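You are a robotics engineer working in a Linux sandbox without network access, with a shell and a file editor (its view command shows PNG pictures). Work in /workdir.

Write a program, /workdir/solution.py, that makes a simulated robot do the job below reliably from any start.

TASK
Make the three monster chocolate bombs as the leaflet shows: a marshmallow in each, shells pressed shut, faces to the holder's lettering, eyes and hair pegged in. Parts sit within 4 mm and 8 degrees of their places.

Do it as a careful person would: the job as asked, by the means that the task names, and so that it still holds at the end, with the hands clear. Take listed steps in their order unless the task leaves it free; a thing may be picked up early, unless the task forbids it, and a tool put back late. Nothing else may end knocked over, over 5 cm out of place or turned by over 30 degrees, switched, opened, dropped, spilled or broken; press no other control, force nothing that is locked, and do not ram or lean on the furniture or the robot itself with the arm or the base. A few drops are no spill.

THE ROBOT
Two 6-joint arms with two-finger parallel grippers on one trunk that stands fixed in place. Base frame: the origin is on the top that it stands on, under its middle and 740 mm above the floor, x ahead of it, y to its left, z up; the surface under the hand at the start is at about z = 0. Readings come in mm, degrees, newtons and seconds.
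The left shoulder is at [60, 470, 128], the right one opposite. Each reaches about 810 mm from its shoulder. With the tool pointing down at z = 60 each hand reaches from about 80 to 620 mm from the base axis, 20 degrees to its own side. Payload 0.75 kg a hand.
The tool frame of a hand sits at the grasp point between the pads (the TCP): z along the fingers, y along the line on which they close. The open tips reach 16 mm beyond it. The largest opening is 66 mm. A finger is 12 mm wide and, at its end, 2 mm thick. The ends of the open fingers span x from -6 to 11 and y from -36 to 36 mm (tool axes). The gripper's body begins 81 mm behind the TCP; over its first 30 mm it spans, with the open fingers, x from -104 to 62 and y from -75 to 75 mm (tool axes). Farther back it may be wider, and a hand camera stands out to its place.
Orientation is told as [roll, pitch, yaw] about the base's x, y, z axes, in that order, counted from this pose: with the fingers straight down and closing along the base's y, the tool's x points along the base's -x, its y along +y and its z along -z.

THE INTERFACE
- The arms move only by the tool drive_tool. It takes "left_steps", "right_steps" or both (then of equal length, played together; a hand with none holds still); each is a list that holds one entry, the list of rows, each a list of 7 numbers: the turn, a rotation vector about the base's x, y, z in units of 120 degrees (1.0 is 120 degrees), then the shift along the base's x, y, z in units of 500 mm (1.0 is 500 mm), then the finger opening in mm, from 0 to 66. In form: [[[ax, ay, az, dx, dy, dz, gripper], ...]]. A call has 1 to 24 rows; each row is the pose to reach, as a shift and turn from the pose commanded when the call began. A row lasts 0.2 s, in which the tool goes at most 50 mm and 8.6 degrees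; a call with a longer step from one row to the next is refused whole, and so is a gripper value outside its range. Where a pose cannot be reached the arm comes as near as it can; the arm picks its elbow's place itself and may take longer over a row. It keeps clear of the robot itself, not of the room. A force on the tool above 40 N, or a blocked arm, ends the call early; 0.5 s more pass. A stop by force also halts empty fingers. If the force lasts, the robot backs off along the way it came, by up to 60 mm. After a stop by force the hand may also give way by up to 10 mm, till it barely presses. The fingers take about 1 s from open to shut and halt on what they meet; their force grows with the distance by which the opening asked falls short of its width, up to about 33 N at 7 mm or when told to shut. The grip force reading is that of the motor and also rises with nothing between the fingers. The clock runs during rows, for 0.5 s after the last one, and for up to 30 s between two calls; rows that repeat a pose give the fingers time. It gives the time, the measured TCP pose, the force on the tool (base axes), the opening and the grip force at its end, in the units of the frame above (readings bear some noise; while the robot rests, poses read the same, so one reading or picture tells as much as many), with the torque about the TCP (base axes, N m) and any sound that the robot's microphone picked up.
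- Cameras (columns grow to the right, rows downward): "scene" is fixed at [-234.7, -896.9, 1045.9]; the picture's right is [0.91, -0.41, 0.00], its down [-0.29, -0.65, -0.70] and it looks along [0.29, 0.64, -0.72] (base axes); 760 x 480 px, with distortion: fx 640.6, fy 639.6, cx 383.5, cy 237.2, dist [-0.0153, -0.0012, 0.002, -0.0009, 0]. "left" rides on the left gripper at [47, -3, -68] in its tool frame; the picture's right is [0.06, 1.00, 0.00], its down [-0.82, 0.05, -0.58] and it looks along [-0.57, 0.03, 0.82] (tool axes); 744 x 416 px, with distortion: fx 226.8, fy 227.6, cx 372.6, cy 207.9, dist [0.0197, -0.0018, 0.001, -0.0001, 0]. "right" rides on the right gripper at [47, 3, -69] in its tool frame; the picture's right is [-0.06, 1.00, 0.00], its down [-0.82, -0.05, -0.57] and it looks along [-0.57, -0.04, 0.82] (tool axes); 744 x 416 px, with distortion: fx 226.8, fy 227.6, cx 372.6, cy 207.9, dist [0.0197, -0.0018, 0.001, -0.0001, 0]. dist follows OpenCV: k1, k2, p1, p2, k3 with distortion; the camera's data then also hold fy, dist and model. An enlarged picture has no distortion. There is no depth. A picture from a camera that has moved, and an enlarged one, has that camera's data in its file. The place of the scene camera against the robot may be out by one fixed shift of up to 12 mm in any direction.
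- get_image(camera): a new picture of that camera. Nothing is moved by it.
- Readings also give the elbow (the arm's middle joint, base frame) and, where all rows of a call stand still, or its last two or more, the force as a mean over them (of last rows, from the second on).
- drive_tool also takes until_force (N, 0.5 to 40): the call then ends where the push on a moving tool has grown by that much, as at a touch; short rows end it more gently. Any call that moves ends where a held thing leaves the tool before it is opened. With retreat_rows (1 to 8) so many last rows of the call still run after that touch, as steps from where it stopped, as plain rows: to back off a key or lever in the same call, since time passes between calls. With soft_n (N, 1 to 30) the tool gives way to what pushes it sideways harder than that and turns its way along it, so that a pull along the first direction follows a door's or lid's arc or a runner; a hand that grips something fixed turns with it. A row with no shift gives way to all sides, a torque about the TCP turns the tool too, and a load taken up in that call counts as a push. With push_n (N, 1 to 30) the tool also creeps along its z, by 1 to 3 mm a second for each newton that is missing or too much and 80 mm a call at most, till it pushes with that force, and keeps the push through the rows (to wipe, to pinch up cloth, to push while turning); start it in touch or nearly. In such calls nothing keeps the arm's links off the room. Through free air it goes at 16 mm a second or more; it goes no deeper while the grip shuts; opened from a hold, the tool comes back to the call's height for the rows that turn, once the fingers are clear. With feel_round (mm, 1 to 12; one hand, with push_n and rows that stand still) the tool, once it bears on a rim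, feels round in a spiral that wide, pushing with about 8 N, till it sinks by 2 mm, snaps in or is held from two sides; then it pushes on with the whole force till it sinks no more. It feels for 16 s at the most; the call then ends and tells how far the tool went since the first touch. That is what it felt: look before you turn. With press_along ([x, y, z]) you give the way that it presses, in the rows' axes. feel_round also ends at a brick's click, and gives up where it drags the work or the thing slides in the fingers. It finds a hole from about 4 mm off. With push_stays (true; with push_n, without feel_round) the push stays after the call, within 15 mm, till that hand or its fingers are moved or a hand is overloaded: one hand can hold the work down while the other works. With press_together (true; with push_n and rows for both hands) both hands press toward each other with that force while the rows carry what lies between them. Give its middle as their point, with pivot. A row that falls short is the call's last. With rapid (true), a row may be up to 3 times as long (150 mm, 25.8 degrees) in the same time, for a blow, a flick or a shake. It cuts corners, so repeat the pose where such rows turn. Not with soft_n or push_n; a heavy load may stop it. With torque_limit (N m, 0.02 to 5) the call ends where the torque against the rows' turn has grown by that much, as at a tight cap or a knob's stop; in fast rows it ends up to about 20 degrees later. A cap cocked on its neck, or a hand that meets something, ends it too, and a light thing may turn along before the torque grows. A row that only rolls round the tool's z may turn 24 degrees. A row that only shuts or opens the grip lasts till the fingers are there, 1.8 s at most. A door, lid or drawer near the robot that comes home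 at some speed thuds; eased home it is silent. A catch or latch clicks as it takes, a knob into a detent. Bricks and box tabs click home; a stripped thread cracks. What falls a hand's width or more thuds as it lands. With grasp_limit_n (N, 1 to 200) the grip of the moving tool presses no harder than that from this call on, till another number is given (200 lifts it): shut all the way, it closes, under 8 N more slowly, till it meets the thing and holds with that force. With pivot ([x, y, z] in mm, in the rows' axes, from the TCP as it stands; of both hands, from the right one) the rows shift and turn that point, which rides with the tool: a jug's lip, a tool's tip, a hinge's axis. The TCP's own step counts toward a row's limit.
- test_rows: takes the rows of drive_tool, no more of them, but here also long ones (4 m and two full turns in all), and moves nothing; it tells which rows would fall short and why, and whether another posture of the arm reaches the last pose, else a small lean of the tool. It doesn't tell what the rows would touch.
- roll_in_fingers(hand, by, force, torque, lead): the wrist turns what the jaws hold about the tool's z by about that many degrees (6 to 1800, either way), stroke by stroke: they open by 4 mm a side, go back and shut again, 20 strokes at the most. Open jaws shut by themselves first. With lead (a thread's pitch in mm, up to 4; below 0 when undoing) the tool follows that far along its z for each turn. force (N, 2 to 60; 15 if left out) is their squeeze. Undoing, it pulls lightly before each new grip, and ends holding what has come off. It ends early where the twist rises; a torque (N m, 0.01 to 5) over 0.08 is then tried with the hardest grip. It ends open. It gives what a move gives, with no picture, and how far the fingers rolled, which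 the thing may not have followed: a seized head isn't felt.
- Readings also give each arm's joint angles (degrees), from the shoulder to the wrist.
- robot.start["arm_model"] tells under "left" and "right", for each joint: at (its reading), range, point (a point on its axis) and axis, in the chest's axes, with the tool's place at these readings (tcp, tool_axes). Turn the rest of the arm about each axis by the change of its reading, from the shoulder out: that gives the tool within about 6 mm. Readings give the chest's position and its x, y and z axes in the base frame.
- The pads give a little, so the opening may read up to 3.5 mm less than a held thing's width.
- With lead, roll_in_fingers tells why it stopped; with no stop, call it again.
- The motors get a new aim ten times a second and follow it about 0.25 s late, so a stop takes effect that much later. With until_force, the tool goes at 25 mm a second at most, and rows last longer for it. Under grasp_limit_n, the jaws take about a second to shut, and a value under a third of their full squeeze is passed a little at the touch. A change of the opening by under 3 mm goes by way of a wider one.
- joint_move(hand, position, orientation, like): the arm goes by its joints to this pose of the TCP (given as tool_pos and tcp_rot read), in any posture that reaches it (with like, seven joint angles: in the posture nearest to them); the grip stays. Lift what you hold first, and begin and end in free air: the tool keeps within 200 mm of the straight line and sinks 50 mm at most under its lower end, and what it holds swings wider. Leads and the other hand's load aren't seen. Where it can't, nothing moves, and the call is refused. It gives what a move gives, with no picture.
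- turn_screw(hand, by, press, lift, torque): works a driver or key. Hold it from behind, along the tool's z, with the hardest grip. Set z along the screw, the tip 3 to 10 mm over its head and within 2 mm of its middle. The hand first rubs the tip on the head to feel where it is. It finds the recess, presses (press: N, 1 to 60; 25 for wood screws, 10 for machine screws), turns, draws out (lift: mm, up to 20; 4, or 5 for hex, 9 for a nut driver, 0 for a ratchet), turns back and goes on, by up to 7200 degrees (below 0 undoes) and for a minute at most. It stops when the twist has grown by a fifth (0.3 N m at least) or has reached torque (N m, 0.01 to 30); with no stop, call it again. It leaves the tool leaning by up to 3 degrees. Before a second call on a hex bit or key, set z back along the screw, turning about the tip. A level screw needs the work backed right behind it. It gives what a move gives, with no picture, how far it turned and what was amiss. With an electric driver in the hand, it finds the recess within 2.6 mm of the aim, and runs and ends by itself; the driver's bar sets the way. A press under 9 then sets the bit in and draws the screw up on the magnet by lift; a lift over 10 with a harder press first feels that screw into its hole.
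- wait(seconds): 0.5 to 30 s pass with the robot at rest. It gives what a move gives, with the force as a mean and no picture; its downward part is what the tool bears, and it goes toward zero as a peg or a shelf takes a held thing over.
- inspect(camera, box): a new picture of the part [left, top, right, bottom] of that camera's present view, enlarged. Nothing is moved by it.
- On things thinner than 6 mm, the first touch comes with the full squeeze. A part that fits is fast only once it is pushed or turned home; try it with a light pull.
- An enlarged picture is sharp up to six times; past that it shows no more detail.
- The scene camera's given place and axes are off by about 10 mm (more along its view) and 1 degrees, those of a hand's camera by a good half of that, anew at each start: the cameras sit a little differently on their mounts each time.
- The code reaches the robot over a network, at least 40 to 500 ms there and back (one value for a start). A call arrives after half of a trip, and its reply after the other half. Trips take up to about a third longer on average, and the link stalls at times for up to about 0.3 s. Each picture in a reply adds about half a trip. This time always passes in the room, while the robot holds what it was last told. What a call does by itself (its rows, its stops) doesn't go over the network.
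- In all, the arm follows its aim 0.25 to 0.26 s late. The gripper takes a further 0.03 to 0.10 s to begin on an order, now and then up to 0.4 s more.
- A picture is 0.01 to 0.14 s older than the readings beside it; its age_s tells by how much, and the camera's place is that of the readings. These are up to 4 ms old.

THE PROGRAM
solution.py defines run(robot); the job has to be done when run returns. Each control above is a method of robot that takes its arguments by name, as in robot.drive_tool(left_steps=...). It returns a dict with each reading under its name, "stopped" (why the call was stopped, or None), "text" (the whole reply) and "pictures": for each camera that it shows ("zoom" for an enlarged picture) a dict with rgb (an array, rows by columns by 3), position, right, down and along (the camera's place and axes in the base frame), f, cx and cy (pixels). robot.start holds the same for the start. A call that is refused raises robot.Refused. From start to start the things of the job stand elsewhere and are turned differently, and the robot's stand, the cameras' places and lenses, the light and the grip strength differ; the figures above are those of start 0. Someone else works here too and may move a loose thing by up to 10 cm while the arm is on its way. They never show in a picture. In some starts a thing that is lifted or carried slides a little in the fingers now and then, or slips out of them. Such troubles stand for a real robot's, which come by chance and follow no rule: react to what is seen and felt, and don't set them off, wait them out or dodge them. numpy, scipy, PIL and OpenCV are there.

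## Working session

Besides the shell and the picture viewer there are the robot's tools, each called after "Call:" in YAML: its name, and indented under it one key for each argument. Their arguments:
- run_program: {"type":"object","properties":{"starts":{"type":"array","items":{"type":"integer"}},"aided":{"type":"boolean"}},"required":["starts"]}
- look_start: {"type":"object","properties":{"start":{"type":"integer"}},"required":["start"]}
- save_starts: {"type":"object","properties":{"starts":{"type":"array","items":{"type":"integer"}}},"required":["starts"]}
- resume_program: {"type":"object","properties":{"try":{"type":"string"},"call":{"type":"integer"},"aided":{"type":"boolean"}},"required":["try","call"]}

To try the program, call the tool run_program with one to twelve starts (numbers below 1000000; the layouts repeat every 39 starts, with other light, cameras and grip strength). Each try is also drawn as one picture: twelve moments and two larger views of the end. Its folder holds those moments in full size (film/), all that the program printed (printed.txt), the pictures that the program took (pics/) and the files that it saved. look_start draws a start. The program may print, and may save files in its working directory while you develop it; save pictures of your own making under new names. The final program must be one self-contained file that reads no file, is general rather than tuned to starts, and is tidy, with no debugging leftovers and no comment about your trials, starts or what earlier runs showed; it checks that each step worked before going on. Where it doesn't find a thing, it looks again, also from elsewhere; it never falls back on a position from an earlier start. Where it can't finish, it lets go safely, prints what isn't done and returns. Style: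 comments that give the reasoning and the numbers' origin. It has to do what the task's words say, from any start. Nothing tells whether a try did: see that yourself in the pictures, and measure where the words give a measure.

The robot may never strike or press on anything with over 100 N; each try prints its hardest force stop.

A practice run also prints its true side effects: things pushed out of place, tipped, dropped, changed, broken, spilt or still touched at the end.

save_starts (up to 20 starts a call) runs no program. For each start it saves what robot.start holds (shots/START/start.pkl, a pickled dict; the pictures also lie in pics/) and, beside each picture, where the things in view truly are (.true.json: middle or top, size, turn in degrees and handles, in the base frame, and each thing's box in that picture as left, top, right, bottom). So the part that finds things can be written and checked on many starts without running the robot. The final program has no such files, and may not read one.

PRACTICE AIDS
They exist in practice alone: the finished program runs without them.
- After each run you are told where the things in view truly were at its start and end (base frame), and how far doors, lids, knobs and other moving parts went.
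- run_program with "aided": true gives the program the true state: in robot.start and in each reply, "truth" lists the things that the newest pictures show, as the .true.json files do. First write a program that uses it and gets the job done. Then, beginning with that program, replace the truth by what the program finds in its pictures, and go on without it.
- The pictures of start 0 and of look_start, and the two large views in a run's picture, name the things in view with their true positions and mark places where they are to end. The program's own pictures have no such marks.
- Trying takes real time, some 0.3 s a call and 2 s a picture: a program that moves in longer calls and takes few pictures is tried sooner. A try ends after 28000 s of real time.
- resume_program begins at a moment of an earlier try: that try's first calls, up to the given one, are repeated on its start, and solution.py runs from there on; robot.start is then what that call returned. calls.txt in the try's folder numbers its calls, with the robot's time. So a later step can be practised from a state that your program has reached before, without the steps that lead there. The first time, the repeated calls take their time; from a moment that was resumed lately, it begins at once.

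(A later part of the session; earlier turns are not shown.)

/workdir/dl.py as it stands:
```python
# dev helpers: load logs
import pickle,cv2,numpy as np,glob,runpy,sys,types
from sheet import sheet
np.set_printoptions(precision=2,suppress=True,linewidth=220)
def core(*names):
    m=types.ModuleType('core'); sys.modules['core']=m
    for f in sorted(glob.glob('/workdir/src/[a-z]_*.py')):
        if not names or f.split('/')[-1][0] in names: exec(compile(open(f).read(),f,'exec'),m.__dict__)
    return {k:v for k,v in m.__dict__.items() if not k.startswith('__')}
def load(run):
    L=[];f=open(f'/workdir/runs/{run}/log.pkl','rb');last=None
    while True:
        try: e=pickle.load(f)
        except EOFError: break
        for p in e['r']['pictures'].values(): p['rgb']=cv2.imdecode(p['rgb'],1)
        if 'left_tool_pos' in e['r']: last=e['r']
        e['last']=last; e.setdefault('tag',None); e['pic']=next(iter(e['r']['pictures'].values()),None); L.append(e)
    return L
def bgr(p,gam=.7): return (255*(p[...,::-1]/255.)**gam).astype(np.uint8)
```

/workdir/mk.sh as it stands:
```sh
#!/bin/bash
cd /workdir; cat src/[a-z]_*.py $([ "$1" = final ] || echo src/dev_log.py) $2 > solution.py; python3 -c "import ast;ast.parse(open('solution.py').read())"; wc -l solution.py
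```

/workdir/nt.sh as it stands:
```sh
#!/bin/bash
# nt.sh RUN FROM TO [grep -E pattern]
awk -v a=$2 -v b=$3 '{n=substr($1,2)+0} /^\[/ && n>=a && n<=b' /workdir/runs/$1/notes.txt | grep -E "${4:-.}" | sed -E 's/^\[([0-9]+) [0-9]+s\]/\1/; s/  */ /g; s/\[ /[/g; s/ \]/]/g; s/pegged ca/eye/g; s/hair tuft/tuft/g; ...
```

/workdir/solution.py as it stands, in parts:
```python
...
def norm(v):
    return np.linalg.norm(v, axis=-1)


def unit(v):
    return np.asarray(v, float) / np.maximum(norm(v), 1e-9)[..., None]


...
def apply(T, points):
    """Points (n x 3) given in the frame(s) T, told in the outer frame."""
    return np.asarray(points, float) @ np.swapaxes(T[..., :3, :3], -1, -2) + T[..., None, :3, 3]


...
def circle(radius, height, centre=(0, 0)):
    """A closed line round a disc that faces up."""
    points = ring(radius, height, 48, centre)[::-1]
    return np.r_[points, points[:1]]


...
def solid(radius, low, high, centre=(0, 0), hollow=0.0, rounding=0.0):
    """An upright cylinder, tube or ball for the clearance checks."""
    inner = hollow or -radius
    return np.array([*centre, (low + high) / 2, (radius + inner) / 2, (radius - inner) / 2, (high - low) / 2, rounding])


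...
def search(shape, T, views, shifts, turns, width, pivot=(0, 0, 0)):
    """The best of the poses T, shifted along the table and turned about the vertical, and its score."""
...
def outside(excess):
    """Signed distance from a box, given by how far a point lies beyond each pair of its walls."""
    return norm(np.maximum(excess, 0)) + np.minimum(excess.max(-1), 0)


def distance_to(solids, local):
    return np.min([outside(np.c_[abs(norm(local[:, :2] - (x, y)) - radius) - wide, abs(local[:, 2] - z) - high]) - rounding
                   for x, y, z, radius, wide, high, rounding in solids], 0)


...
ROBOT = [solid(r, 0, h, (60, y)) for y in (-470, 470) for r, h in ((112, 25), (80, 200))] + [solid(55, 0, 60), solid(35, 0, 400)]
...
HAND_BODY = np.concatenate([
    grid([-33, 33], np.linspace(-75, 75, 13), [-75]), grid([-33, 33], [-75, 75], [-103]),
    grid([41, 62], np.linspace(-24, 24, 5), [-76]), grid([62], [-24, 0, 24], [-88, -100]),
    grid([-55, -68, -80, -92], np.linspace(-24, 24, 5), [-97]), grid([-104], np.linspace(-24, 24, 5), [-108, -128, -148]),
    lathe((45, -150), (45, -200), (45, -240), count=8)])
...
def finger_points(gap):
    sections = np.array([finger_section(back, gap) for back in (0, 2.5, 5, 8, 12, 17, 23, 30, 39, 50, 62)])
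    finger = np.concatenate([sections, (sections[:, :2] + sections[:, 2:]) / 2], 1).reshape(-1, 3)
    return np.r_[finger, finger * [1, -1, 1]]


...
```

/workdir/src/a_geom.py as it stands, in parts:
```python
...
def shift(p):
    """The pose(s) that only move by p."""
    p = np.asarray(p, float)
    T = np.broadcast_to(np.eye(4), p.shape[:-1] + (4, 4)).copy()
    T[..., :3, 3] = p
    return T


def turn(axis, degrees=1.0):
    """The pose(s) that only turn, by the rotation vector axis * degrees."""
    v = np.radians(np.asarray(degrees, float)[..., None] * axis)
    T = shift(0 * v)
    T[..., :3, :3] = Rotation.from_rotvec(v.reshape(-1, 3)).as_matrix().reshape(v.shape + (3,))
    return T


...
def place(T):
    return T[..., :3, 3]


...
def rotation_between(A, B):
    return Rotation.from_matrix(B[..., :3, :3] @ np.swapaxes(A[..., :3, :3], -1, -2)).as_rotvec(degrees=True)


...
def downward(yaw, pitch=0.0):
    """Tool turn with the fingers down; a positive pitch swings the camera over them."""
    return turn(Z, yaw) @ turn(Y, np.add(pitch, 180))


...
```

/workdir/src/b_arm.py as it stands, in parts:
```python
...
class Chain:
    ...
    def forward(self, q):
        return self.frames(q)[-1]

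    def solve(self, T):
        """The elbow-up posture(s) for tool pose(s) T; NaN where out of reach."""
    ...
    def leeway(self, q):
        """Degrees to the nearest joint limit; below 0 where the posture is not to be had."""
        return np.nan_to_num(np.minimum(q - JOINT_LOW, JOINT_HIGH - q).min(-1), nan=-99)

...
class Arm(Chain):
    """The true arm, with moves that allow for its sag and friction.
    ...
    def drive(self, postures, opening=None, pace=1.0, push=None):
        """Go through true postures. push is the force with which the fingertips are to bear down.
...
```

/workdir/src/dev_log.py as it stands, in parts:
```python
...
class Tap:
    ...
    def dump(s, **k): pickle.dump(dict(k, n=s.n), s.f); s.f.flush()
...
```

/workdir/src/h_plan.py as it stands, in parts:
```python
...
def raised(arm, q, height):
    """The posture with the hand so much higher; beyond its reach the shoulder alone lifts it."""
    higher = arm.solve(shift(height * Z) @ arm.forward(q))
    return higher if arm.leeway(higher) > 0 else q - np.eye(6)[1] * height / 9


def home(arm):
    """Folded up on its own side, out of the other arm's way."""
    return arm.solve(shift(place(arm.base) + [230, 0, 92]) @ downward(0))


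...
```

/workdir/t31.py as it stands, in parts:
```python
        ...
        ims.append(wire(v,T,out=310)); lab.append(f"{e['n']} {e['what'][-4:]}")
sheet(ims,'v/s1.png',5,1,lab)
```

Call:
run_program:
  starts: [6]
  aided: true

```text
start 6: the program ran to its end; ended at 6 s after 5 calls; force stops 0; side effects: none; picture: runs/020_start6/film.png
truly, at the start (base frame, mm): case holder middle [290.0, 8.0, 26.0], turned -90.0 degrees; green bottom shell middle [194.0, 110.0, 24.0], turned -102.0 degrees; large marshmallow middle [375.0, -15.0, 22.0], turned 78.0 degrees; pegged candy eye middle [324.0, -338.0, 21.0], turned 131.0 degrees; pegged candy eye middle [416.0, -208.0, 21.0], turned -68.0 degrees; hair tuft middle [156.0, -257.0, 24.0], turned -120.0 degrees; orange bottom shell middle [343.0, 310.0, 24.0], turned 45.0 degrees; large marshmallow middle [445.0, -288.0, 22.0], turned 38.0 degrees; pegged candy eye middle [321.0, -238.0, 26.0], turned 0.0 degrees; pegged candy eye middle [379.0, -269.0, 21.0], turned 169.0 degrees; hair tuft middle [143.0, -69.0, 24.0], turned 123.0 degrees; purple bottom shell middle [148.0, 205.0, 24.0], turned 46.0 degrees; large marshmallow middle [196.0, -350.0, 22.0], turned -126.0 degrees; pegged candy eye middle [328.0, -151.0, 21.0], turned 59.0 degrees; pegged candy eye middle [108.0, -33.0, 9.0], turned -21.0 degrees; hair tuft middle [113.0, -228.0, 12.0], turned -170.0 degrees
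truly, at the end (base frame, mm): case holder middle [290.0, 8.0, 26.0], turned -90.0 degrees; green bottom shell middle [194.0, 110.0, 24.0], turned -102.0 degrees; large marshmallow middle [375.0, -15.0, 22.0], turned 78.0 degrees; pegged candy eye middle [324.0, -338.0, 21.0], turned 131.0 degrees; pegged candy eye middle [416.0, -208.0, 21.0], turned -68.0 degrees; hair tuft middle [156.0, -257.0, 24.0], turned -120.0 degrees; orange bottom shell middle [343.0, 310.0, 24.0], turned 45.0 degrees; large marshmallow middle [445.0, -288.0, 22.0], turned 38.0 degrees; pegged candy eye middle [321.0, -238.0, 26.0], turned 0.0 degrees; pegged candy eye middle [379.0, -269.0, 21.0], turned 169.0 degrees; hair tuft middle [143.0, -69.0, 24.0], turned 123.0 degrees; purple bottom shell middle [148.0, 205.0, 24.0], turned 46.0 degrees; large marshmallow middle [196.0, -350.0, 22.0], turned -126.0 degrees; pegged candy eye middle [328.0, -151.0, 21.0], turned 59.0 degrees; pegged candy eye middle [108.0, -33.0, 9.0], turned -21.0 degrees; hair tuft middle [113.0, -228.0, 12.0], turned -170.0 degrees
dict_keys(['stopped', 'text', 'left hand would fall short', 'truth', 'pictures'])
left hand would fall short: row 8 (row 8: the arm would meet the robot's body; short by 8.0 mm and 0.0 degrees; another posture of the arm reaches the last pose)
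every row is in reach
left hand would fall short: row 2, 3 (row 2: the arm would meet the robot's body; short by 25.0 mm and 0.0 degrees; no clear posture reaches the last pose from here)
dict_keys(['stopped', 'text', 'clock', 'left_tool_pos', 'left_tcp_rot', 'left_contact_force', 'left_ft_torque', 'left_finger_gap', 'left_gripper_force', 'left_joint angles', 'left_elbow', 'right_tool_pos', 'right_tcp_rot', 'right_contact_force', 'right_ft_torque', 'right_finger_gap', 'right_gripper_force', 'right_joint angles', 'right_elbow', 'chest position', 'chest axes', 'truth', 'pictures', 'arm_model'])
dict_keys(['left', 'right']) {'at': [52.79, 21.26, 0.0, 61.89, 0.05, 98.23, 52.43], 'range': [[-175.0, 175.0], [-104.0, 70.0], [0.0, 0.0], [2.0, 178.0], [-175.0, 175.0], [-105.0, 126.0], [-175.0, 175.0]], 'point': [[60.0, 470.0, -48.0], [60.0, 470.0, 0.0], [60.0, 470.0, 0.0], [159.3, 339.2, 258.0], [279.4, 181.0, 281.9], [339.5, 101.9, 293.8], [337.9, 103.9, 189.1]], 'axis': [[0.0, 0.0, -1.0], [0.7964, 0.6047, 0.0], [0.0, 0.0, 0.0], [0.7964, 0.6047, 0.0], [-0.6004, 0.7907, -0.1193], [0.7965, 0.6046, -0.0008], [0.0152, -0.0187, 0.9997]], 'slides': [False, False, False, False, False, False, False], 'tcp': [336.5, 105.7, 94.1], 'tool_axes': [[-0.9999, 0.0056, 0.0145], [0.0058, 0.9998, 0.0186], [-0.0144, 0.0187, -0.9997]]}
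```

```bash
cd /workdir && cat > exp/e4.py <<'E'
import pickle, re, time
def run(robot):
    arms = [Arm(robot, 'left'), Arm(robot, 'right')]
    for arm in arms: arm.drive([home(arm)])
    def test(arm, poses):
        start = arm.told.forward(arm.aim); poses = np.array(poses)
        rows = np.c_[rotation_between(start, poses) / 120, (place(poses) - place(start)) / 500, np.full(len(poses), 66)]
        return robot.test_rows(**{arm.hand + '_steps': [rows.tolist()]})
    rng = np.random.default_rng(int(abs(robot.start['left_tool_pos'][0]) * 10)); out = []; t0 = time.time()
    while len(out) < 700 and time.time() - t0 < 420:
        arm = arms[rng.integers(2)]; pole = rng.random() < 0.4
        z = rng.choice([rng.uniform(15, 50), rng.uniform(15, 220)])
        R = downward(rng.uniform(-180, 180), rng.uniform(-52, 52))
        if pole:
            d = turn(Z, rng.uniform(-80, 80))[:3, 0]; c = np.zeros(3); far, near = 220, 0
        else:
            d = turn(Z, arm.side * rng.uniform(0, 90))[:3, 0]; c = place(arm.base) * [1, 1, 0]; far, near = 290, 90
        rs = np.arange(far, near - 1, -5.0)
        Ts = shift(c + rs[:, None] * d + z * Z) @ R
        ok = arm.leeway(arm.solve(Ts)) > 0
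        n = np.argmin(np.r_[ok, False])
        if n < 14: continue
        q0, q1 = arm.aim, arm.solve(Ts[0])
        mid = arm.forward(raised(arm, q1, 60))
        try:
            r = test(arm, [arm.forward((q0 + raised(arm, q1, 60)) / 2), mid, Ts[0], Ts[n - 1]])
        except robot.Refused as e:
            continue
        out.append((arm.hand, pole, Ts[0], Ts[n - 1], r['text']))
        if len(out) % 50 == 0: pickle.dump(out, open('out.pkl', 'wb'))
    pickle.dump(out, open('out.pkl', 'wb')); print(len(out))
E
./mk.sh final exp/e4.py
```

```text
2007 solution.py
```

Call:
run_program:
  starts: [6,9]
  aided: true

```text
start 6: the program ran to its end; ended at 101 s after 702 calls; force stops 0; side effects: none; picture: runs/021_start6/film.png
truly, at the start (base frame, mm): case holder middle [290.0, 8.0, 26.0], turned -90.0 degrees; green bottom shell middle [194.0, 110.0, 24.0], turned -102.0 degrees; large marshmallow middle [375.0, -15.0, 22.0], turned 78.0 degrees; pegged candy eye middle [324.0, -338.0, 21.0], turned 131.0 degrees; pegged candy eye middle [416.0, -208.0, 21.0], turned -68.0 degrees; hair tuft middle [156.0, -257.0, 24.0], turned -120.0 degrees; orange bottom shell middle [343.0, 310.0, 24.0], turned 45.0 degrees; large marshmallow middle [445.0, -288.0, 22.0], turned 38.0 degrees; pegged candy eye middle [321.0, -238.0, 26.0], turned 0.0 degrees; pegged candy eye middle [379.0, -269.0, 21.0], turned 169.0 degrees; hair tuft middle [143.0, -69.0, 24.0], turned 123.0 degrees; purple bottom shell middle [148.0, 205.0, 24.0], turned 46.0 degrees; large marshmallow middle [196.0, -350.0, 22.0], turned -126.0 degrees; pegged candy eye middle [328.0, -151.0, 21.0], turned 59.0 degrees; pegged candy eye middle [108.0, -33.0,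 9.0], turned -21.0 degrees; hair tuft middle [113.0, -228.0, 12.0], turned -170.0 degrees
truly, at the end (base frame, mm): case holder middle [290.0, 8.0, 26.0], turned -90.0 degrees; green bottom shell middle [194.0, 110.0, 24.0], turned -102.0 degrees; large marshmallow middle [375.0, -15.0, 22.0], turned 78.0 degrees; pegged candy eye middle [324.0, -338.0, 21.0], turned 131.0 degrees; pegged candy eye middle [416.0, -208.0, 21.0], turned -68.0 degrees; hair tuft middle [156.0, -257.0, 24.0], turned -120.0 degrees; orange bottom shell middle [343.0, 310.0, 24.0], turned 45.0 degrees; large marshmallow middle [445.0, -288.0, 22.0], turned 38.0 degrees; pegged candy eye middle [321.0, -238.0, 26.0], turned 0.0 degrees; pegged candy eye middle [379.0, -269.0, 21.0], turned 169.0 degrees; hair tuft middle [143.0, -69.0, 24.0], turned 123.0 degrees; purple bottom shell middle [148.0, 205.0, 24.0], turned 46.0 degrees; large marshmallow middle [196.0, -350.0, 22.0], turned -126.0 degrees; pegged candy eye middle [328.0, -151.0, 21.0], turned 59.0 degrees; pegged candy eye middle [108.0, -33.0, 9.0], turned -21.0 degrees; hair tuft middle [113.0, -228.0, 12.0], turned -170.0 degrees
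700

start 9: the program ran to its end; ended at 51 s after 702 calls; force stops 0; side effects: none; picture: runs/021_start9/film.png
truly, at the start (base frame, mm): case holder middle [272.0, 20.0, 26.0], turned 95.0 degrees; green bottom shell middle [249.0, 315.0, 24.0], turned -60.0 degrees; large marshmallow middle [360.0, -325.0, 22.0], turned -61.0 degrees; pegged candy eye middle [173.0, -131.0, 21.0], turned 64.0 degrees; pegged candy eye middle [169.0, -70.0, 21.0], turned -70.0 degrees; hair tuft middle [343.0, -150.0, 24.0], turned 5.0 degrees; orange bottom shell middle [387.0, 137.0, 24.0], turned -91.0 degrees; large marshmallow middle [437.0, -316.0, 22.0], turned 72.0 degrees; pegged candy eye middle [199.0, -371.0, 21.0], turned -89.0 degrees; pegged candy eye middle [113.0, 102.0, 9.0], turned 47.0 degrees; hair tuft middle [120.0, -5.0, 12.0], turned 8.0 degrees; purple bottom shell middle [106.0, 255.0, 12.0], turned -2.0 degrees; large marshmallow middle [448.0, -108.0, 22.0], turned -168.0 degrees; pegged candy eye middle [369.0, 45.0, 21.0], turned -159.0 degrees; pegged candy eye middle [176.0, -229.0, 21.0], turned 54.0 degrees; hair tuft middle [380.0, -90.0, 24.0], turned -97.0 degrees
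truly, at the end (base frame, mm): case holder middle [272.0, 20.0, 26.0], turned 95.0 degrees; green bottom shell middle [249.0, 315.0, 24.0], turned -60.0 degrees; large marshmallow middle [360.0, -325.0, 22.0], turned -61.0 degrees; pegged candy eye middle [173.0, -131.0, 21.0], turned 64.0 degrees; pegged candy eye middle [169.0, -70.0, 21.0], turned -70.0 degrees; hair tuft middle [343.0, -150.0, 24.0], turned 5.0 degrees; orange bottom shell middle [387.0, 137.0, 24.0], turned -91.0 degrees; large marshmallow middle [437.0, -316.0, 22.0], turned 72.0 degrees; pegged candy eye middle [199.0, -371.0, 21.0], turned -89.0 degrees; pegged candy eye middle [113.0, 102.0, 9.0], turned 47.0 degrees; hair tuft middle [120.0, -5.0, 12.0], turned 8.0 degrees; purple bottom shell middle [106.0, 255.0, 12.0], turned -2.0 degrees; large marshmallow middle [448.0, -108.0, 22.0], turned -168.0 degrees; pegged candy eye middle [369.0, 45.0, 21.0], turned -159.0 degrees; pegged candy eye middle [176.0, -229.0, 21.0], turned 54.0 degrees; hair tuft middle [380.0, -90.0, 24.0], turned -97.0 degrees
700
```

```bash
cd /workdir && cat > t36.py <<'E'
import pickle,re,collections
from solution import *
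np.set_printoptions(precision=1,suppress=True,linewidth=200)
D=sum((pickle.load(open(f'runs/021_start{s}/out.pkl','rb')) for s in (6,9)),[])
C=collections.Counter((p,re.sub(r'short by.*','',t)) for h,p,a,b,t in D)
for k,v in C.most_common(14): print(v,k)
hit=[];free=[]
for h,p,a,b,t in D:
    m=re.search(r"row 4 \(row 4: the arm would meet the robot's body; short by ([\d.]+) mm and ([\d.]+)",t)
    if m and ': row 4' in t: hit.append((h,p,shift(unit(place(a)-place(b))*float(m[1]))@b,float(m[2]),float(m[1])))
    elif 'every row' in t: free.append((h,p,b))
pickle.dump((hit,free),open('hits.pkl','wb'))
print(len(hit),len(free))
P=np.r_[HAND_BODY,finger_points(66)]
for pole in (0,1):
    c=np.array([distance_to(ROBOT,apply(T,P)).min() for h,p,T,r,s in hit if p==pole]); print(pole,'hit',np.percentile(c,[0,5,25,50,75,95,100]),np.percentile([r for h,p,T,r,s in hit if p==pole],[50,90,100]))
    c=np.array([distance_to(ROBOT,apply(T,P)).min() for h,p,T in free if p==pole]); print(pole,'free',len(c),np.percentile(c,[0,5,25,50,75,95,100]))
E
python3 t36.py
```

```text
338 (False, "left hand would fall short: row 4 (row 4: the arm would meet the robot's body; ")
312 (False, "right hand would fall short: row 4 (row 4: the arm would meet the robot's body; ")
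215 (False, 'every row is in reach')
164 (True, "left hand would fall short: row 4 (row 4: the arm would meet the robot's body; ")
160 (True, "right hand would fall short: row 4 (row 4: the arm would meet the robot's body; ")
47 (True, 'left hand would fall short: row 2, 3, 4 (row 2: joint 6 at its end (1 is at the shoulder); ')
44 (True, 'right hand would fall short: row 2, 3, 4 (row 2: joint 6 at its end (1 is at the shoulder); ')
43 (False, 'right hand would fall short: row 2, 3, 4 (row 2: joint 6 at its end (1 is at the shoulder); ')
42 (False, 'left hand would fall short: row 2, 3, 4 (row 2: joint 6 at its end (1 is at the shoulder); ')
26 (True, 'every row is in reach')
3 (False, "left hand would fall short: row 4 (row 4: the arm can't take that pose from this posture; ")
2 (True, "right hand would fall short: row 3, 4 (row 3: the arm would meet the robot's body; ")
2 (False, "right hand would fall short: row 4 (row 4: the arm can't take that pose from this posture; ")
1 (False, "right hand would fall short: row 3, 4 (row 3: the arm would meet the robot's body; ")
974 241
0 hit [-56.5 -35.2  -2.4   9.5  17.9  26.5  38.5] [0. 0. 0.]
0 free 215 [-43.5 -36.8 -26.1 -12.3  -3.5  17.4 102.1]
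1 hit [-34.9 -32.3 -25.7 -14.8  -3.4   1.   25.8] [0. 0. 0.]
1 free 26 [-34.9 -34.8 -31.9 -23.    4.5  37.4  43. ]
```

```bash
cd /workdir && cat > t37.py <<'E'
import pickle
from solution import *
np.set_printoptions(precision=1,suppress=True,linewidth=200)
hit,free=pickle.load(open('hits.pkl','rb'))
im=np.full((900,1500,3),255,np.uint8)
# position of base axis / pole axis in the tool's yaw frame, for near-vertical and leaning tools
for pole in (0,1):
  for k,(lo,hi) in enumerate(((-52,-18),(-18,18),(18,52))):
    o=np.array([250+500*k,230+440*pole]); cv2.circle(im,tuple(o),3,(0,0,0),-1)
    for r in (50,100,150,200): cv2.circle(im,tuple(o),r,(210,210,210),1)
    cv2.putText(im,f'pole{pole} pitch {lo}..{hi}',(o[0]-200,o[1]-200),0,0.5,(0,0,0))
    for h,p,T,_,s in hit:
        if p!=pole: continue
        c=np.zeros(3) if p else np.array([60,470 if h=='left' else -470,0])
        y=T[:3,1]; x=np.cross(y,-Z); pitch=np.degrees(np.arctan2(-T[2,0],-T[2,2]))*-1
        if not lo<pitch<=hi: continue
        d=c-place(T); z=T[2,3]
        col=(0,0,255) if z<32 else (0,160,255) if z<50 else (0,170,0) if z<100 else (255,0,0)
        cv2.circle(im,tuple(np.int32(o+[d@x,-d@y])),3,col,-1)
cv2.imwrite('v/s1.png',im)
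E
python3 t37.py
```

```text
(no output)
```

View /workdir/v/s1.png

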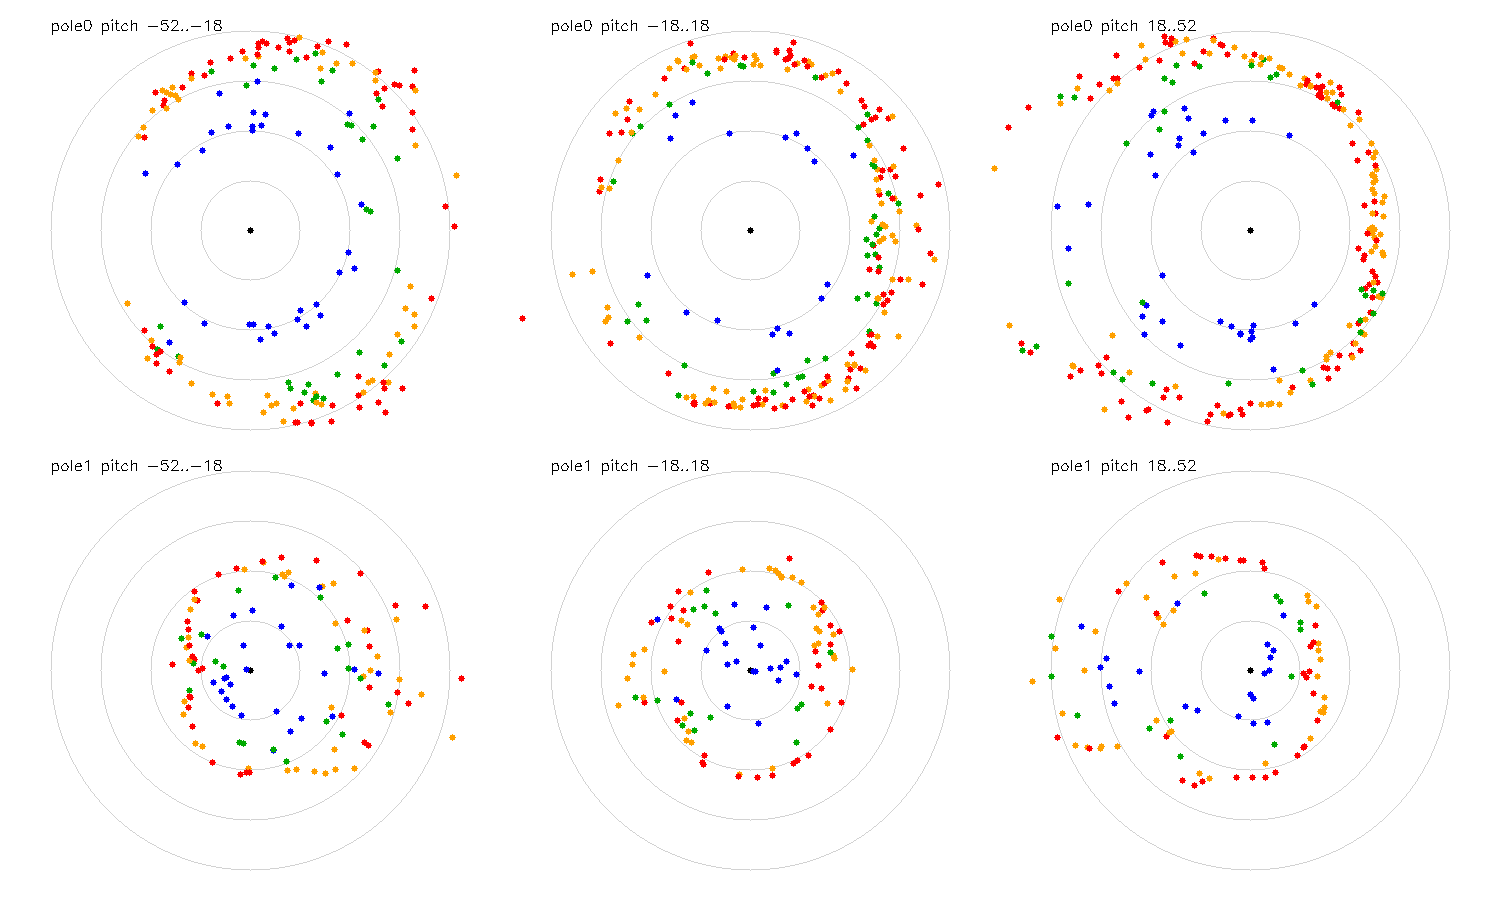

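```bash
cd /workdir && cat > t38.py <<'E'
import pickle
from solution import *
np.set_printoptions(precision=1,suppress=True,linewidth=200)
hit,free=pickle.load(open('hits.pkl','rb'))
P=np.r_[HAND_BODY,finger_points(66)]
def data(pole,items):
    out=[]
    for h,p,T,*_ in items:
        if p!=pole: continue
        W=apply(T,P)
        if W[:,2].min()<0: continue
        out.append(W if p else (W-[60,470 if h=='left' else -470,0])*[1,1 if h=='left' else -1,1])
    return np.array(out)
def cyl(W,x,y,r,h): return outside(np.stack([norm(W[...,:2]-[x,y])-r,W[...,2]-h],-1))
H,F=data(0,hit),data(0,free); print(len(H),len(F))
def model(p,W): return np.min([cyl(W,p[0],p[1],p[2],p[3]),cyl(W,p[4],p[5],p[6],p[7]),cyl(W,p[8],p[9],p[10],p[11])],0)
def run(model,p0,H,F):
    r=least_squares(lambda p:np.r_[model(p,H).min(1),np.minimum(model(p,F).min(1),0),0.01*(p-p0)],p0,loss='soft_l1',f_scale=3)
    d=model(r.x,H); print(r.x,np.percentile(d.min(1),[0,5,25,50,75,90,95,99,100]))
    k=d.argmin(1); bad=d.min(1)>6
    for i in np.flatnonzero(bad)[:25]: print('  ',d[i].min().round(),P[k[i]],H[i,k[i]],H[i,-1])
run(model,np.array([0,0,125,30,0,0,95,110,0,0,60,170.]),H,F)
H,F=data(1,hit),data(1,free); print(len(H),len(F))
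def model(p,W): return np.minimum(cyl(W,p[0],0,p[1],p[2]),(norm(W[...,:2]-(p[3]+p[4]*W[...,2:]/100)*[1,0])-p[5]))
run(model,np.array([0,60,60,0,-20,35.]),H,F)
E
python3 t38.py
```

```text
632 215
[-147.9  142.4  300.6   36.1   27.8  -18.4   84.1   85.6  -11.3    7.3   56.   168.9] [-24.1  -9.2  -2.3  -0.    2.6   6.2   9.5  18.5  32.3]
   9.0 [ 21.   39.4 -46. ] [ 81.7 -94.3  82.5] [  -9.1 -144.2   88. ]
   10.0 [ 21. -62. -46.] [ 36.4 -38.5 154.4] [ 50.1 -34.  137.1]
   24.0 [-19.5  56.6 -34. ] [ 41.2 -42.3 186.9] [129.1  37.7 207. ]
   6.0 [ 16.4 -37.  -23. ] [  18.5 -108.    83.6] [  -0.6 -131.7  106.9]
   6.0 [-23.9 -62.  -46. ] [ 47.6 -13.  168.3] [ 57.8 -26.2 183.3]
   15.0 [ 8.4 33.  16. ] [ 59.8 -40.7 100.2] [148.7 -92.2 149.3]
   7.0 [ 33. -75. -75.] [111.9 -54.2  63.5] [ 88.3 -94.3  69.2]
   12.0 [ 18.6  56.6 -34. ] [ 38.1 -39.1 163.8] [  56.9 -158.5  164.4]
   11.0 [  8.4 -33.   16. ] [ 68.9 -30.6  96.8] [ 45.6 -58.9 155.4]
   8.0 [ 21. -62. -46.] [ 87.2 -88.7  82.5] [ 102.6 -103.    90.5]
   6.0 [ 21.   39.4 -46. ] [111.9 -51.3  81.2] [  54.7 -137.9   84.7]
   9.0 [-9.7 44.6 -7. ] [ -20.6 -138.2   41.8] [  32.4 -230.7   81.7]
   13.0 [ 18.6 -56.6 -34. ] [ 43.2 -14.3 182. ] [ 43.1 -24.1 203.8]
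   7.0 [-92.  24. -97.] [  9.6  59.9 176.3] [143.1  55.9 194.5]
   10.0 [-23.9  62.  -46. ] [113.3 -56.6  73.6] [ 219.4 -122.5   57.3]
   6.0 [-104.   24. -128.] [ 44.8 -20.4 151.8] [161.8 -89.6  73.4]
   11.0 [-12.3 -47.8 -14. ] [ 37.7 -37.4 172.4] [ 19.  -47.4 202.3]
   13.0 [ 18.6  56.6 -34. ] [  12.7 -125.7   40.7] [  40.  -241.5   61.8]
   6.0 [-33. -75. -75.] [  44.1 -107.    58.9] [ 85.  -88.9  60.3]
   9.0 [-1.4 34.4 16. ] [   4.8 -107.7   89.9] [  50.3 -193.   151.4]
   14.0 [ -1.4  62.  -46. ] [ 42.  -37.8 163.8] [157.  -84.  163.8]
   10.0 [ 21. -62. -46.] [   6.  -110.    86.1] [  -1.8 -130.9   88.9]
   16.0 [ -9.7 -44.6  -7. ] [ -15.  -140.7   46. ] [ -30.5 -132.8   85.9]
   15.0 [ 33.  75. -75.] [ -17.8 -106.8   74.8] [  -3.9 -249.8   63.5]
   9.0 [ 21. -62. -46.] [107.4 -66.1  72.1] [125.2 -79.6  73.9]
315 26
[  0.6  53.4  55.2  41.  -35.9  17.4] [-16.3 -10.2  -2.3  -0.    2.5   7.    8.7  13.8  55.5]
   6.0 [-104.   24. -108.] [ -9.4  23.4 147.3] [ -2.3 150.1  72.2]
   8.0 [ -1.4 -33.   16. ] [-22.4  18.1 128.7] [-41.5  63.7 175.9]
   8.0 [-104.    0. -108.] [  4.8 -21.  141.8] [114.3 -68.4  78.6]
   8.0 [ -1.4 -33.   16. ] [-19.7  19.3 123.8] [-35.3  69.8 167.3]
   9.0 [-1.4 34.4 16. ] [35.5  2.2 87.3] [ 78.4  99.5 130. ]
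   13.0 [-33. -75. -75.] [-29.2  28.8 172.6] [-17.7  50.9 135.4]
   16.0 [ -1.4 -33.   16. ] [-0.1 32.4 94.1] [  3.1  81.3 141.9]
   8.0 [ 21.  62. -46.] [  8.2 -21.8 129.2] [  95.9 -110.5  146.5]
   9.0 [-1.4 33.  16. ] [28.3 42.9 63.7] [ 76.4 -47.3 112.8]
   56.0 [  45.    0. -240.] [-27.6  72.2 219.5] [109.8 141.8  78.4]
   7.0 [-104.   12. -108.] [ 12.5   1.5 147.2] [126.4  57.3  86.1]
   6.0 [-104.    0. -108.] [  4.4  -3.6 166.6] [109.2  21.8  85.5]
   9.0 [-104.    0. -108.] [  6.7  14.  157.6] [ 38.2 129.3  94.9]
   9.0 [-104.    0. -108.] [-38.3   9.8 289.3] [ 29.9  91.9 206.8]
   8.0 [-33. -50. -75.] [ 20.9  -0.6 127.2] [ 60.8  11.7 111.7]
   10.0 [ 62. -24. -76.] [ -1.4  20.5 168.3] [ 20.4 -50.3 138.5]
   6.0 [-19.5  56.6 -34. ] [  6.4  11.4 153.4] [125.7  20.  168.5]
   8.0 [  33.  -75. -103.] [ 1.3 23.9 87. ] [65.3 44.6 78. ]
   8.0 [ 9.4 36.6 11. ] [ 14.6 -22.6 107.6] [  22.  -126.7  154.5]
   7.0 [-33.  75. -75.] [-34.5  -6.8 275.1] [  57.6 -108.8  233.7]
   9.0 [10. 38.  8.] [ 32.1 -14.6  84.9] [123.4 -72.1 122.3]
   6.0 [-104.   12. -148.] [-26.4 -13.8 242.1] [120.6 -50.3 183.4]
   12.0 [  62.  -24. -100.] [  3.4 -28.8 100.4] [  -4.8 -114.9   70.5]
   8.0 [-104.  -24. -108.] [ -2.1  -2.9 188.9] [111.4  20.2 140. ]
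   8.0 [  62.    0. -100.] [ 16.7 -21.  107.4] [  16.3 -121.2   80.2]
```

```bash
cd /workdir && cat > t39.py <<'E'
import pickle
from solution import *
hit,free=pickle.load(open('hits.pkl','rb'))
P=np.r_[HAND_BODY,finger_points(66)]
im=np.full((800,1600,3),255,np.uint8)
for pole in (0,1):
    Ws=[]
    for h,p,T,*_ in hit+free:
        if p==pole:
            W=apply(T,P); Ws.append(W if p else (W-[60,470 if h=='left' else -470,0])*[1,1 if h=='left' else -1,1])
    W=np.concatenate(Ws)
    for k,(lo,hi) in enumerate(((0,22),(22,45),(45,80),(80,110),(110,150),(150,190),(190,240),(240,400))):
        o=np.array([(60 if pole else 50)+200*k,(560 if pole else 120)]); sub=np.full((400,200,3),255,np.uint8); o=np.array([50,200 if pole else 120])
        for r in (50,100,150): cv2.circle(sub,tuple(o),r,(0,200,0),1)
        for w in W[(W[:,2]>lo)&(W[:,2]<=hi)]: cv2.circle(sub,tuple(np.int32(o+[w[0],-w[1]])),1,(0,0,200),-1)
        cv2.putText(sub,f'z {lo}..{hi}',(5,15),0,0.5,(0,0,0)); im[400*pole:400*pole+400,200*k:200*k+200]=sub
cv2.imwrite('v/s1.png',im)
E
python3 t39.py
```

```text
(no output)
```

View /workdir/v/s1.png

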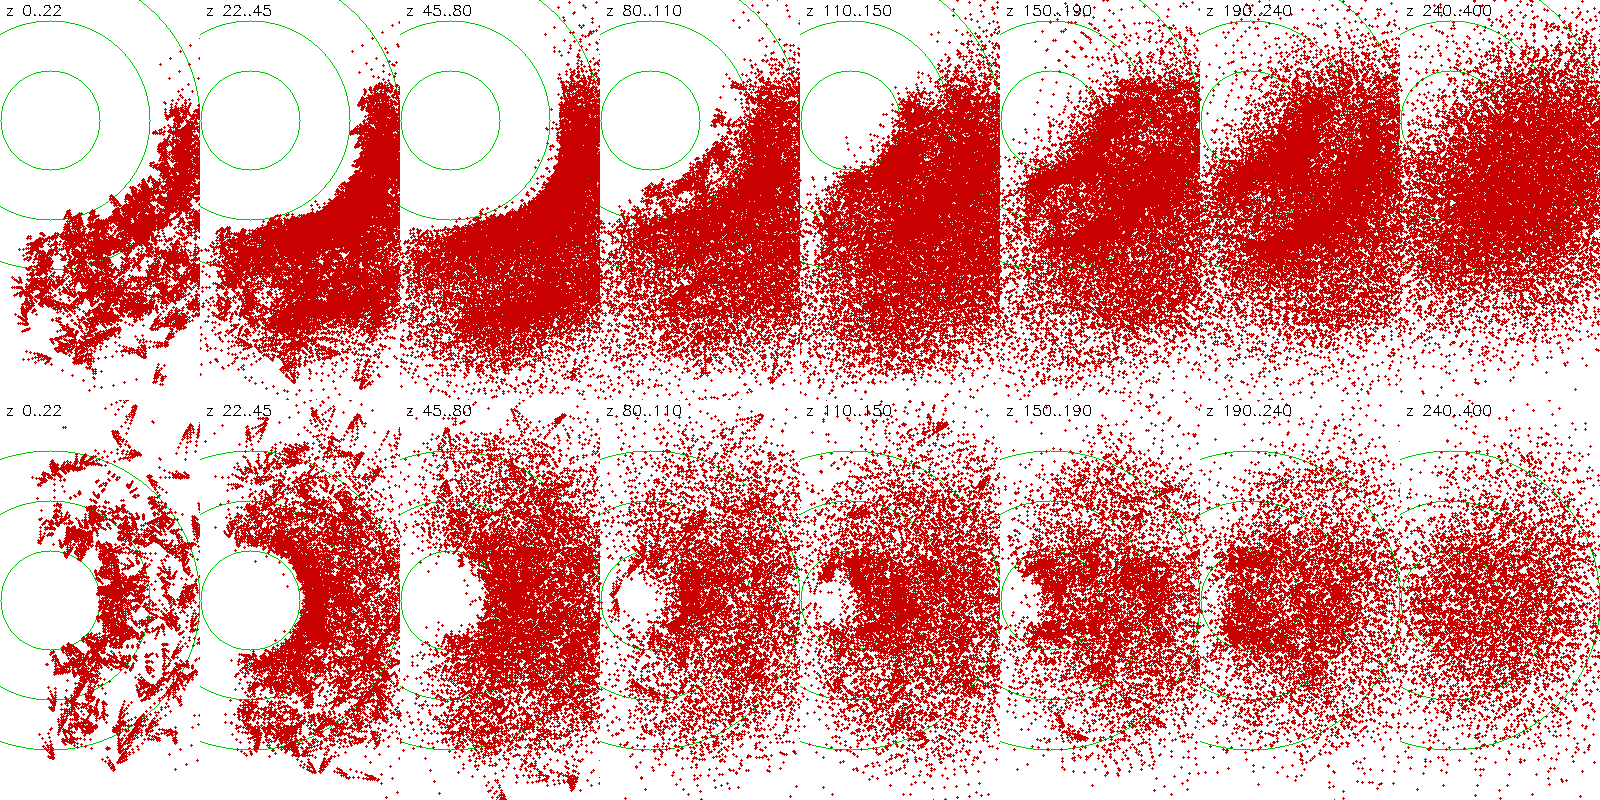

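```bash
cd /workdir && cat > t40.py <<'E'
import pickle
from solution import *
np.set_printoptions(precision=1,suppress=True,linewidth=200)
hit,free=pickle.load(open('hits.pkl','rb'))
P=np.r_[HAND_BODY,finger_points(66)]
for name,R in dict(a=[solid(r, 0, h, (60, y)) for y in (-470, 470) for r, h in ((116, 88), (66, 190))] + [solid(58, 0, 62), solid(36, 0, 300)],
   b=[solid(r, 0, h, (60, y)) for y in (-470, 470) for r, h in ((120, 92), (72, 200))] + [solid(60, 0, 70), solid(38, 0, 300)]).items():
  for pole in (0,1):
    c=np.array([(distance_to(R,apply(T,HAND_BODY)).min()-4,distance_to(R,apply(T,finger_points(66))).min()-0.3,T[2,3]) for h,p,T,r,s in hit if p==pole and apply(T,P)[:,2].min()>0])
    m=c[:,:2].min(1); print(name,pole,np.percentile(m,[5,25,50,75,90,95,99,100]),(m>0).mean(),(m[c[:,2]<70]>0).mean())
E
python3 t40.py; W=170 ./nt.sh 019_start2 600 840 'PLAN|TROUBLE|STOPPED|DO|descend|bear|grip|covered' | head -90
```

```text
a 0 [-24.9 -10.2  -4.9  -0.5   1.7   3.6   6.1   8.8] 0.2199367088607595 0.24536082474226803
a 1 [-35.8 -29.3 -19.9  -8.1  -3.9  -1.9  -0.6  20.8] 0.006349206349206349 0.004545454545454545
b 0 [-31.5 -14.7  -9.1  -4.6  -2.4  -0.6   2.1   4.8] 0.03955696202531646 0.05154639175257732
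b 1 [-37.8 -31.2 -21.7 -10.9  -6.5  -4.2  -2.6  18.8] 0.0031746031746031746 0.004545454545454545
623 PLAN eye [472 -305 9] tilt 0 cost 0 right lean 0 to goal [320.5 -92 70.1] tilt 1.2@-148 yaw -12 1.2s
631 descend 5 miss [-0.1 0.1 1.1] rot 18.4 F [1 1 2]
632 grip 13.5
644 descend 6 miss [-0.4 -0.3 2.4] rot 18 F [4 4 -1]
652 bear 6 miss [-1 -0.3 1.2] gap 13.5 0>-1.3/0 0>0.6/1 0>-1.6/1 0>0.1/2 3>0.0/1 6>-0.5/5 9>-0.5/13 0>0.5/10 
655 covered eye True
655 PLAN eye [363 -355 21] tilt 0 cost 0 right lean 0 to goal [316.6 -109.7 69.4] tilt 1.7@129 yaw -13 1.1s
665 descend 6 miss [-0.7 -0.2 0.8] rot 21.8 F [1 1 1]
666 grip 13.2
671 TROUBLE the place for the eye is not as it was
671 DO put_back
672 grip 13.2
680 descend 3 miss [-20.6 47.4 5.6] rot 9.4 F [-2 0 1] 0>-5.2/1
685 DO settle_doubt
685 DO recheck
689 covered eye True
689 covered eye False
689 covered tuft False
717 PLAN eye [432 -223 21] tilt 0 cost 0.1 right lean 0 to goal [313.2 -109.7 68.6] tilt 1.0@125 yaw -21 1.1s
727 descend 5 miss [-0.6 -1.2 2.6] rot 9.2 F [1 -0 2]
728 grip 13.3
743 descend 5 miss [8.2 15.2 24.2] rot 7.9 F [-0 -1 3]
743 bear 6 miss [8.2 15.2 14.2] gap 14.5 
746 covered eye False
746 TROUBLE the eye did not stay in its socket
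750 DO settle_doubt
750 DO recheck
754 covered eye True
754 covered eye False
754 covered tuft False
782 PLAN eye [188 27 21] tilt 0 cost 0 right lean 0 to goal [313.9 -109.3 69.1] tilt 0.4@177 yaw -20 1.0s
787 descend 2 miss [26.9 55.1 8.1] rot 17.2 F [2 13 21] 0>-0.8/21
788 grip 0.1
789 TROUBLE the eye was not between the fingers as it should be
799 PLAN eye [188 27 21] tilt 0 cost 0 right lean 0 to goal [313.9 -109.3 69.1] tilt 0.4@177 yaw -20 1.1s
804 descend 2 miss [26.8 49.7 5.8] rot 13.5 F [4 15 22] 0>0.6/22
805 grip 0.0
806 TROUBLE the eye was not between the fingers as it should be
814 PLAN eye [188 26 21] tilt 0 cost 0 right lean 0 to goal [313.9 -109.3 69.1] tilt 0.4@177 yaw -20 1.0s
819 descend 2 miss [24.6 53.5 6.9] rot 10.2 F [4 14 21] 0>-0.2/21
820 grip 0.0
821 TROUBLE the eye was not between the fingers as it should be
829 PLAN eye [188 26 21] tilt 0 cost 0 right lean 0 to goal [313.9 -109.3 69.1] tilt 0.4@177 yaw -20 1.0s
834 descend 2 miss [22.9 52.2 6.9] rot 12.7 F [6 14 23] 0>1.0/23
835 grip 0.1
836 TROUBLE the eye was not between the fingers as it should be
```

```bash
cd /workdir && W=210 ./nt.sh 019_start0 490 600
```

```text
490 descend 3 miss [0.6 -0.1 1.1] rot 1 F [0 -0 2]
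491 grip 13.4
495 truth oB[230 25 38] t0 y-178; eye[229 15 78] t0 y150; mm[230 25 45] t0 y-137; eye[238 31 78] t0 y17; tuft[205 43 119] t3 y82;
495 hold tuft 0.72 ok gap 13.4 moved [-1.8 0.9 0 0.9 -0.4 -0.2] [206.1 45 106.8] tilt 2.4@-131 yaw -117
495 base oF 0.81 ok moved [1 0.5 -2.5 -0.2 -0.2 0.9] [231.5 26.4 48.5] tilt 0.2@139 yaw -32
498 descend 3 miss [-0.4 0.3 1.7] rot 0.6 F [0 3 1]
503 bear 6 miss [0.5 0.3 0.6] gap 13.4 0>-0.8/2 0>0.8/1 0>0.5/1 3>-0.8/8 0>0.2/3 
506 truth oB[230 25 38] t0 y-179; eye[229 15 78] t0 y149; mm[230 25 45] t0 y-139; eye[239 30 78] t0 y16; tuft[219 32 81] t0 y83;
506 covered tuft True
506 PLAN tuft [283 -308 24] tilt 0 cost 11.6 right lean 52 via [388.3 -13.8 19.3] tilt 90.0@180 yaw 180 1.3s
509 truth tuft[277 -309 24] t0 y57;
509 follow tuft 0.42 BAD moved [0.9 -2.3 -1.4 0.2 0.1 0] [283.8 -310 11.1] tilt 0.2@144 yaw 1
509 TROUBLE the tuft is no longer where it was
513 truth tuft[277 -309 24] t0 y57;
513 id dark [283 -308 22] 1 tuft/180:0.52 tuft/56:0.50 tuft/89:0.44
515 truth tuft[277 -309 24] t0 y57;
515 id dark [283 -308 22] 2 tuft/0:0.54 tuft/57:0.39 tuft/91:0.35
515 -> tuft [282.7 -307.6 24.1] tilt 0.4@135 yaw 15
515 PLAN tuft [283 -308 24] tilt 0 cost 13.5 right lean 52 via [388.3 -13.8 19.3] tilt 90.0@180 yaw 180 1.5s
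518 truth tuft[277 -309 24] t0 y57;
518 follow tuft 0.69 ok moved [0.4 -0.1 -0.3 -0.1 0 -0] [283.2 -307.8 12.5] tilt 0.4@124 yaw 15
521 descend 3 miss [0.7 0.4 0.8] rot 0.5 F [0 1 1]
522 grip 13.6
526 truth tuft[397 -16 57] t91 y87;
526 hold tuft 0.74 ok gap 13.5 moved [1.3 0.2 -0.4 0.4 2 -1] [410.2 -13.2 56.3] tilt 88.7@178 yaw 88
529 descend 3 miss [-0.5 -0.2 -0.2] rot 0.4 F [0 0 1]
532 truth tuft[375 -17 19] t90 y90;
532 follow tuft 0.65 ok moved [0.3 0.1 -1.8 0 3.6 0.6] [388.6 -13.6 17.6] tilt 86.4@-179 yaw -180
532 PLAN tuft [377 -14 18] tilt 86 cost 4.5 left lean 34 to goal [263.8 102.6 68.7] tilt 1.0@147 yaw -31 0.2s
535 truth tuft[375 -17 19] t90 y90;
535 follow tuft 0.69 ok moved [1 -0.4 -0.6 -0.1 1.4 -0.6] [389.6 -14 17] tilt 85.0@180 yaw -180
539 descend 4 miss [-0.5 -0.8 0.4] rot 0.4 F [0 0 2]
540 grip 13.8
544 truth mm[276 94 45] t0 y72; eye[283 101 78] t0 y-42; eye[273 85 78] t0 y29; tuft[247 114 115] t2 y-70; pB[275 95 38] t0 y36;
544 hold tuft 0.56 ok gap 13.8 first 0.56 moved [0.2 -0.3 -2.1 -0.7 -1.9 -0] [249.3 113.2 100.2] tilt 3.3@144 yaw -34
544 base pF 0.82 ok moved [-0.3 1.8 0.3 -0.8 -0.4 0.4] [275.2 97.5 49.9] tilt 0.9@117 yaw -30
549 descend 5 miss [-0.6 -0 1.7] rot 1.6 F [-0 1 2]
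552 bear 6 miss [-1.8 1.3 -3.7] gap 13.8 0>-0.9/2 0>3.6/6 0>0.1/3 
555 truth mm[277 92 45] t0 y72; eye[285 99 78] t0 y-42; eye[275 83 78] t0 y28; tuft[269 98 84] t37 y-83; pB[277 93 38] t0 y36;
555 covered tuft False
555 TROUBLE the tuft did not stay in its socket
556 DO settle_doubt
556 DO recheck
558 truth mm[277 92 45] t0 y72; eye[285 99 78] t0 y-42; eye[275 83 78] t0 y28; tuft[269 98 84] t37 y-83; pB[277 93 38] t0 y36;
558 base pF 0.87 ok moved [1.6 -2.7 -0.8 0.1 -0.7 0.2] [276.8 94.7 48.8] tilt 0.7@-175 yaw -30
558 covered eye True
558 covered eye True
558 covered tuft True
558 DO straighten
558 DO recheck
560 truth gB[184 -46 38] t0 y122; eye[192 -40 78] t0 y-74; tuft[172 -39 81] t0 y60; mm[182 -46 45] t0 y89; eye[182 -56 78] t0 y104;
560 base gF 0.87 ok moved [0.1 -0.3 -1.6 -0 -0.3 -1.6] [186 -45.5 48.7] tilt 0.3@172 yaw -30
560 covered eye True
560 covered eye True
560 covered tuft True
560 DO straighten
560 DO recheck
562 truth oB[230 25 38] t0 y-179; eye[229 15 78] t0 y149; mm[230 25 45] t0 y-139; eye[239 30 78] t0 y16; tuft[219 32 81] t0 y83;
562 base oF 0.86 ok moved [0.2 -0.6 -2.5 0.2 0.1 -1.4] [231.7 25.9 48.6] tilt 0.2@-68 yaw -33
562 covered eye True
562 covered eye True
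562 covered tuft True
562 DO straighten
562 DO recheck
564 truth mm[277 92 45] t0 y72; eye[285 99 78] t0 y-42; eye[275 83 78] t0 y28; tuft[269 98 84] t37 y-83; pB[277 93 38] t0 y36;
564 base pF 0.87 ok moved [-0.1 -0 -0.9 -0.2 -0.5 -0.1] [276.7 94.7 48.7] tilt 0.5@151 yaw -30
564 covered eye True
564 covered eye True
564 covered tuft True
566 RESULT All threeBmbs are made.
566 END 841s real, 45s cpu
```

```bash
cd /workdir && cat lv.py | head -50; python3 lv.py 019_start0 535 544 555 558 495 506
```

```text
# log viewer: python3 lv.py RUN n1 n2 ...   (overlays of the fits made on the views numbered so)
from dl import *
globals().update(core())
KN={k.name:k for k in KINDS}
def events(run):
    f=open(glob.glob(f'/workdir/runs/{run}*/log.pkl')[0] if not run[-1].isdigit() else f'/workdir/runs/{run}/log.pkl','rb'); E=[]
    while True:
        try: E.append(pickle.load(f))
        except Exception: return E
def mkarm(hand,st):
    a=Arm.__new__(Arm); Chain.__init__(a,hand); a.hand=hand; a.told=Chain(hand)
    a.zero_error,a.base,a.mount,a.told_mount,a.finger_mount,a.aim,a.bias,a.opening=st['arms'][hand=='right'][:8]; return a
def mkview(e,arm=None):
    v=View.__new__(View); v.rgb=cv2.imdecode(e['jpg'],1)[...,::-1].copy(); v.f,v.centre,v.read,v.gap,v.n=e['f'],e['centre'],e['read'],e['gap'],e['n']
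    v.filled=np.pad(np.ones(np.subtract(v.rgb.shape[:2],4),np.uint8),2)
    if not e['zoom']:
        K=np.array([[v.f,0,v.centre[0]],[0,v.f,v.centre[1]],[0,0,1]]); v.filled=cv2.erode(np.uint8(v.rgb.max(2)>3),np.ones((5,5)))*v.filled
    v.arm=arm or mkarm(e['hand'],e['state']); v.channels={}; v.locate(); v.zoom=e['zoom']; v.state=e['state']; return v
def mkworld(st):
    W=World(); W.slabs={globals()[k]:T for k,T in st['slabs'].items() if T is not None}
    for n,T,fx in st['parts']: W.parts.append(Part(KN[n],T)); W.parts[-1].fixed=fx
    return W
def overlay(v,items,gam=.7,mask=True):
    im=bgr(v.rgb,gam).copy()
    if mask: im[v.clear==0,0]=np.minimum(im[v.clear==0,0].astype(int)+30,255)
    for sh,T in items:
        for e in sh.edges(v,T,.8):
            for p,w in zip(v.project(apply(T,e.points)),e.weights/np.maximum(e.worth,1e-3)*(abs(e.misfit(T))<.3)): cv2.circle(im,tuple((p*16).astype(int)),22,(0,255,0) if w>.5 else (0,0,255),-1,cv2.LINE_AA,4)
    return im
def show(run,ns,out='v/s1.png',cols=3,scale=.7):
    E=events(run); ims=[]; lab=[]
    for e in E:
        if e['what']=='view' and e['n'] in ns:
            it=[(KN[x['kind']].shape if x['kind'] in KN else globals()[x['kind']],x['pose']) for x in E if x.get('view')==e['n']]+[(KN[x['result'][0][1]].shape,x['result'][0][2]) for x in E if x['what']=='identify' and x['views'][-1]==e['n'] and x['result']]
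            ims.append(overlay(mkview(e),it)); lab.append(e['n'])
    sheet(ims,out,cols,scale,lab)
if __name__=='__main__': show(sys.argv[1],list(map(int,sys.argv[2:])))
```

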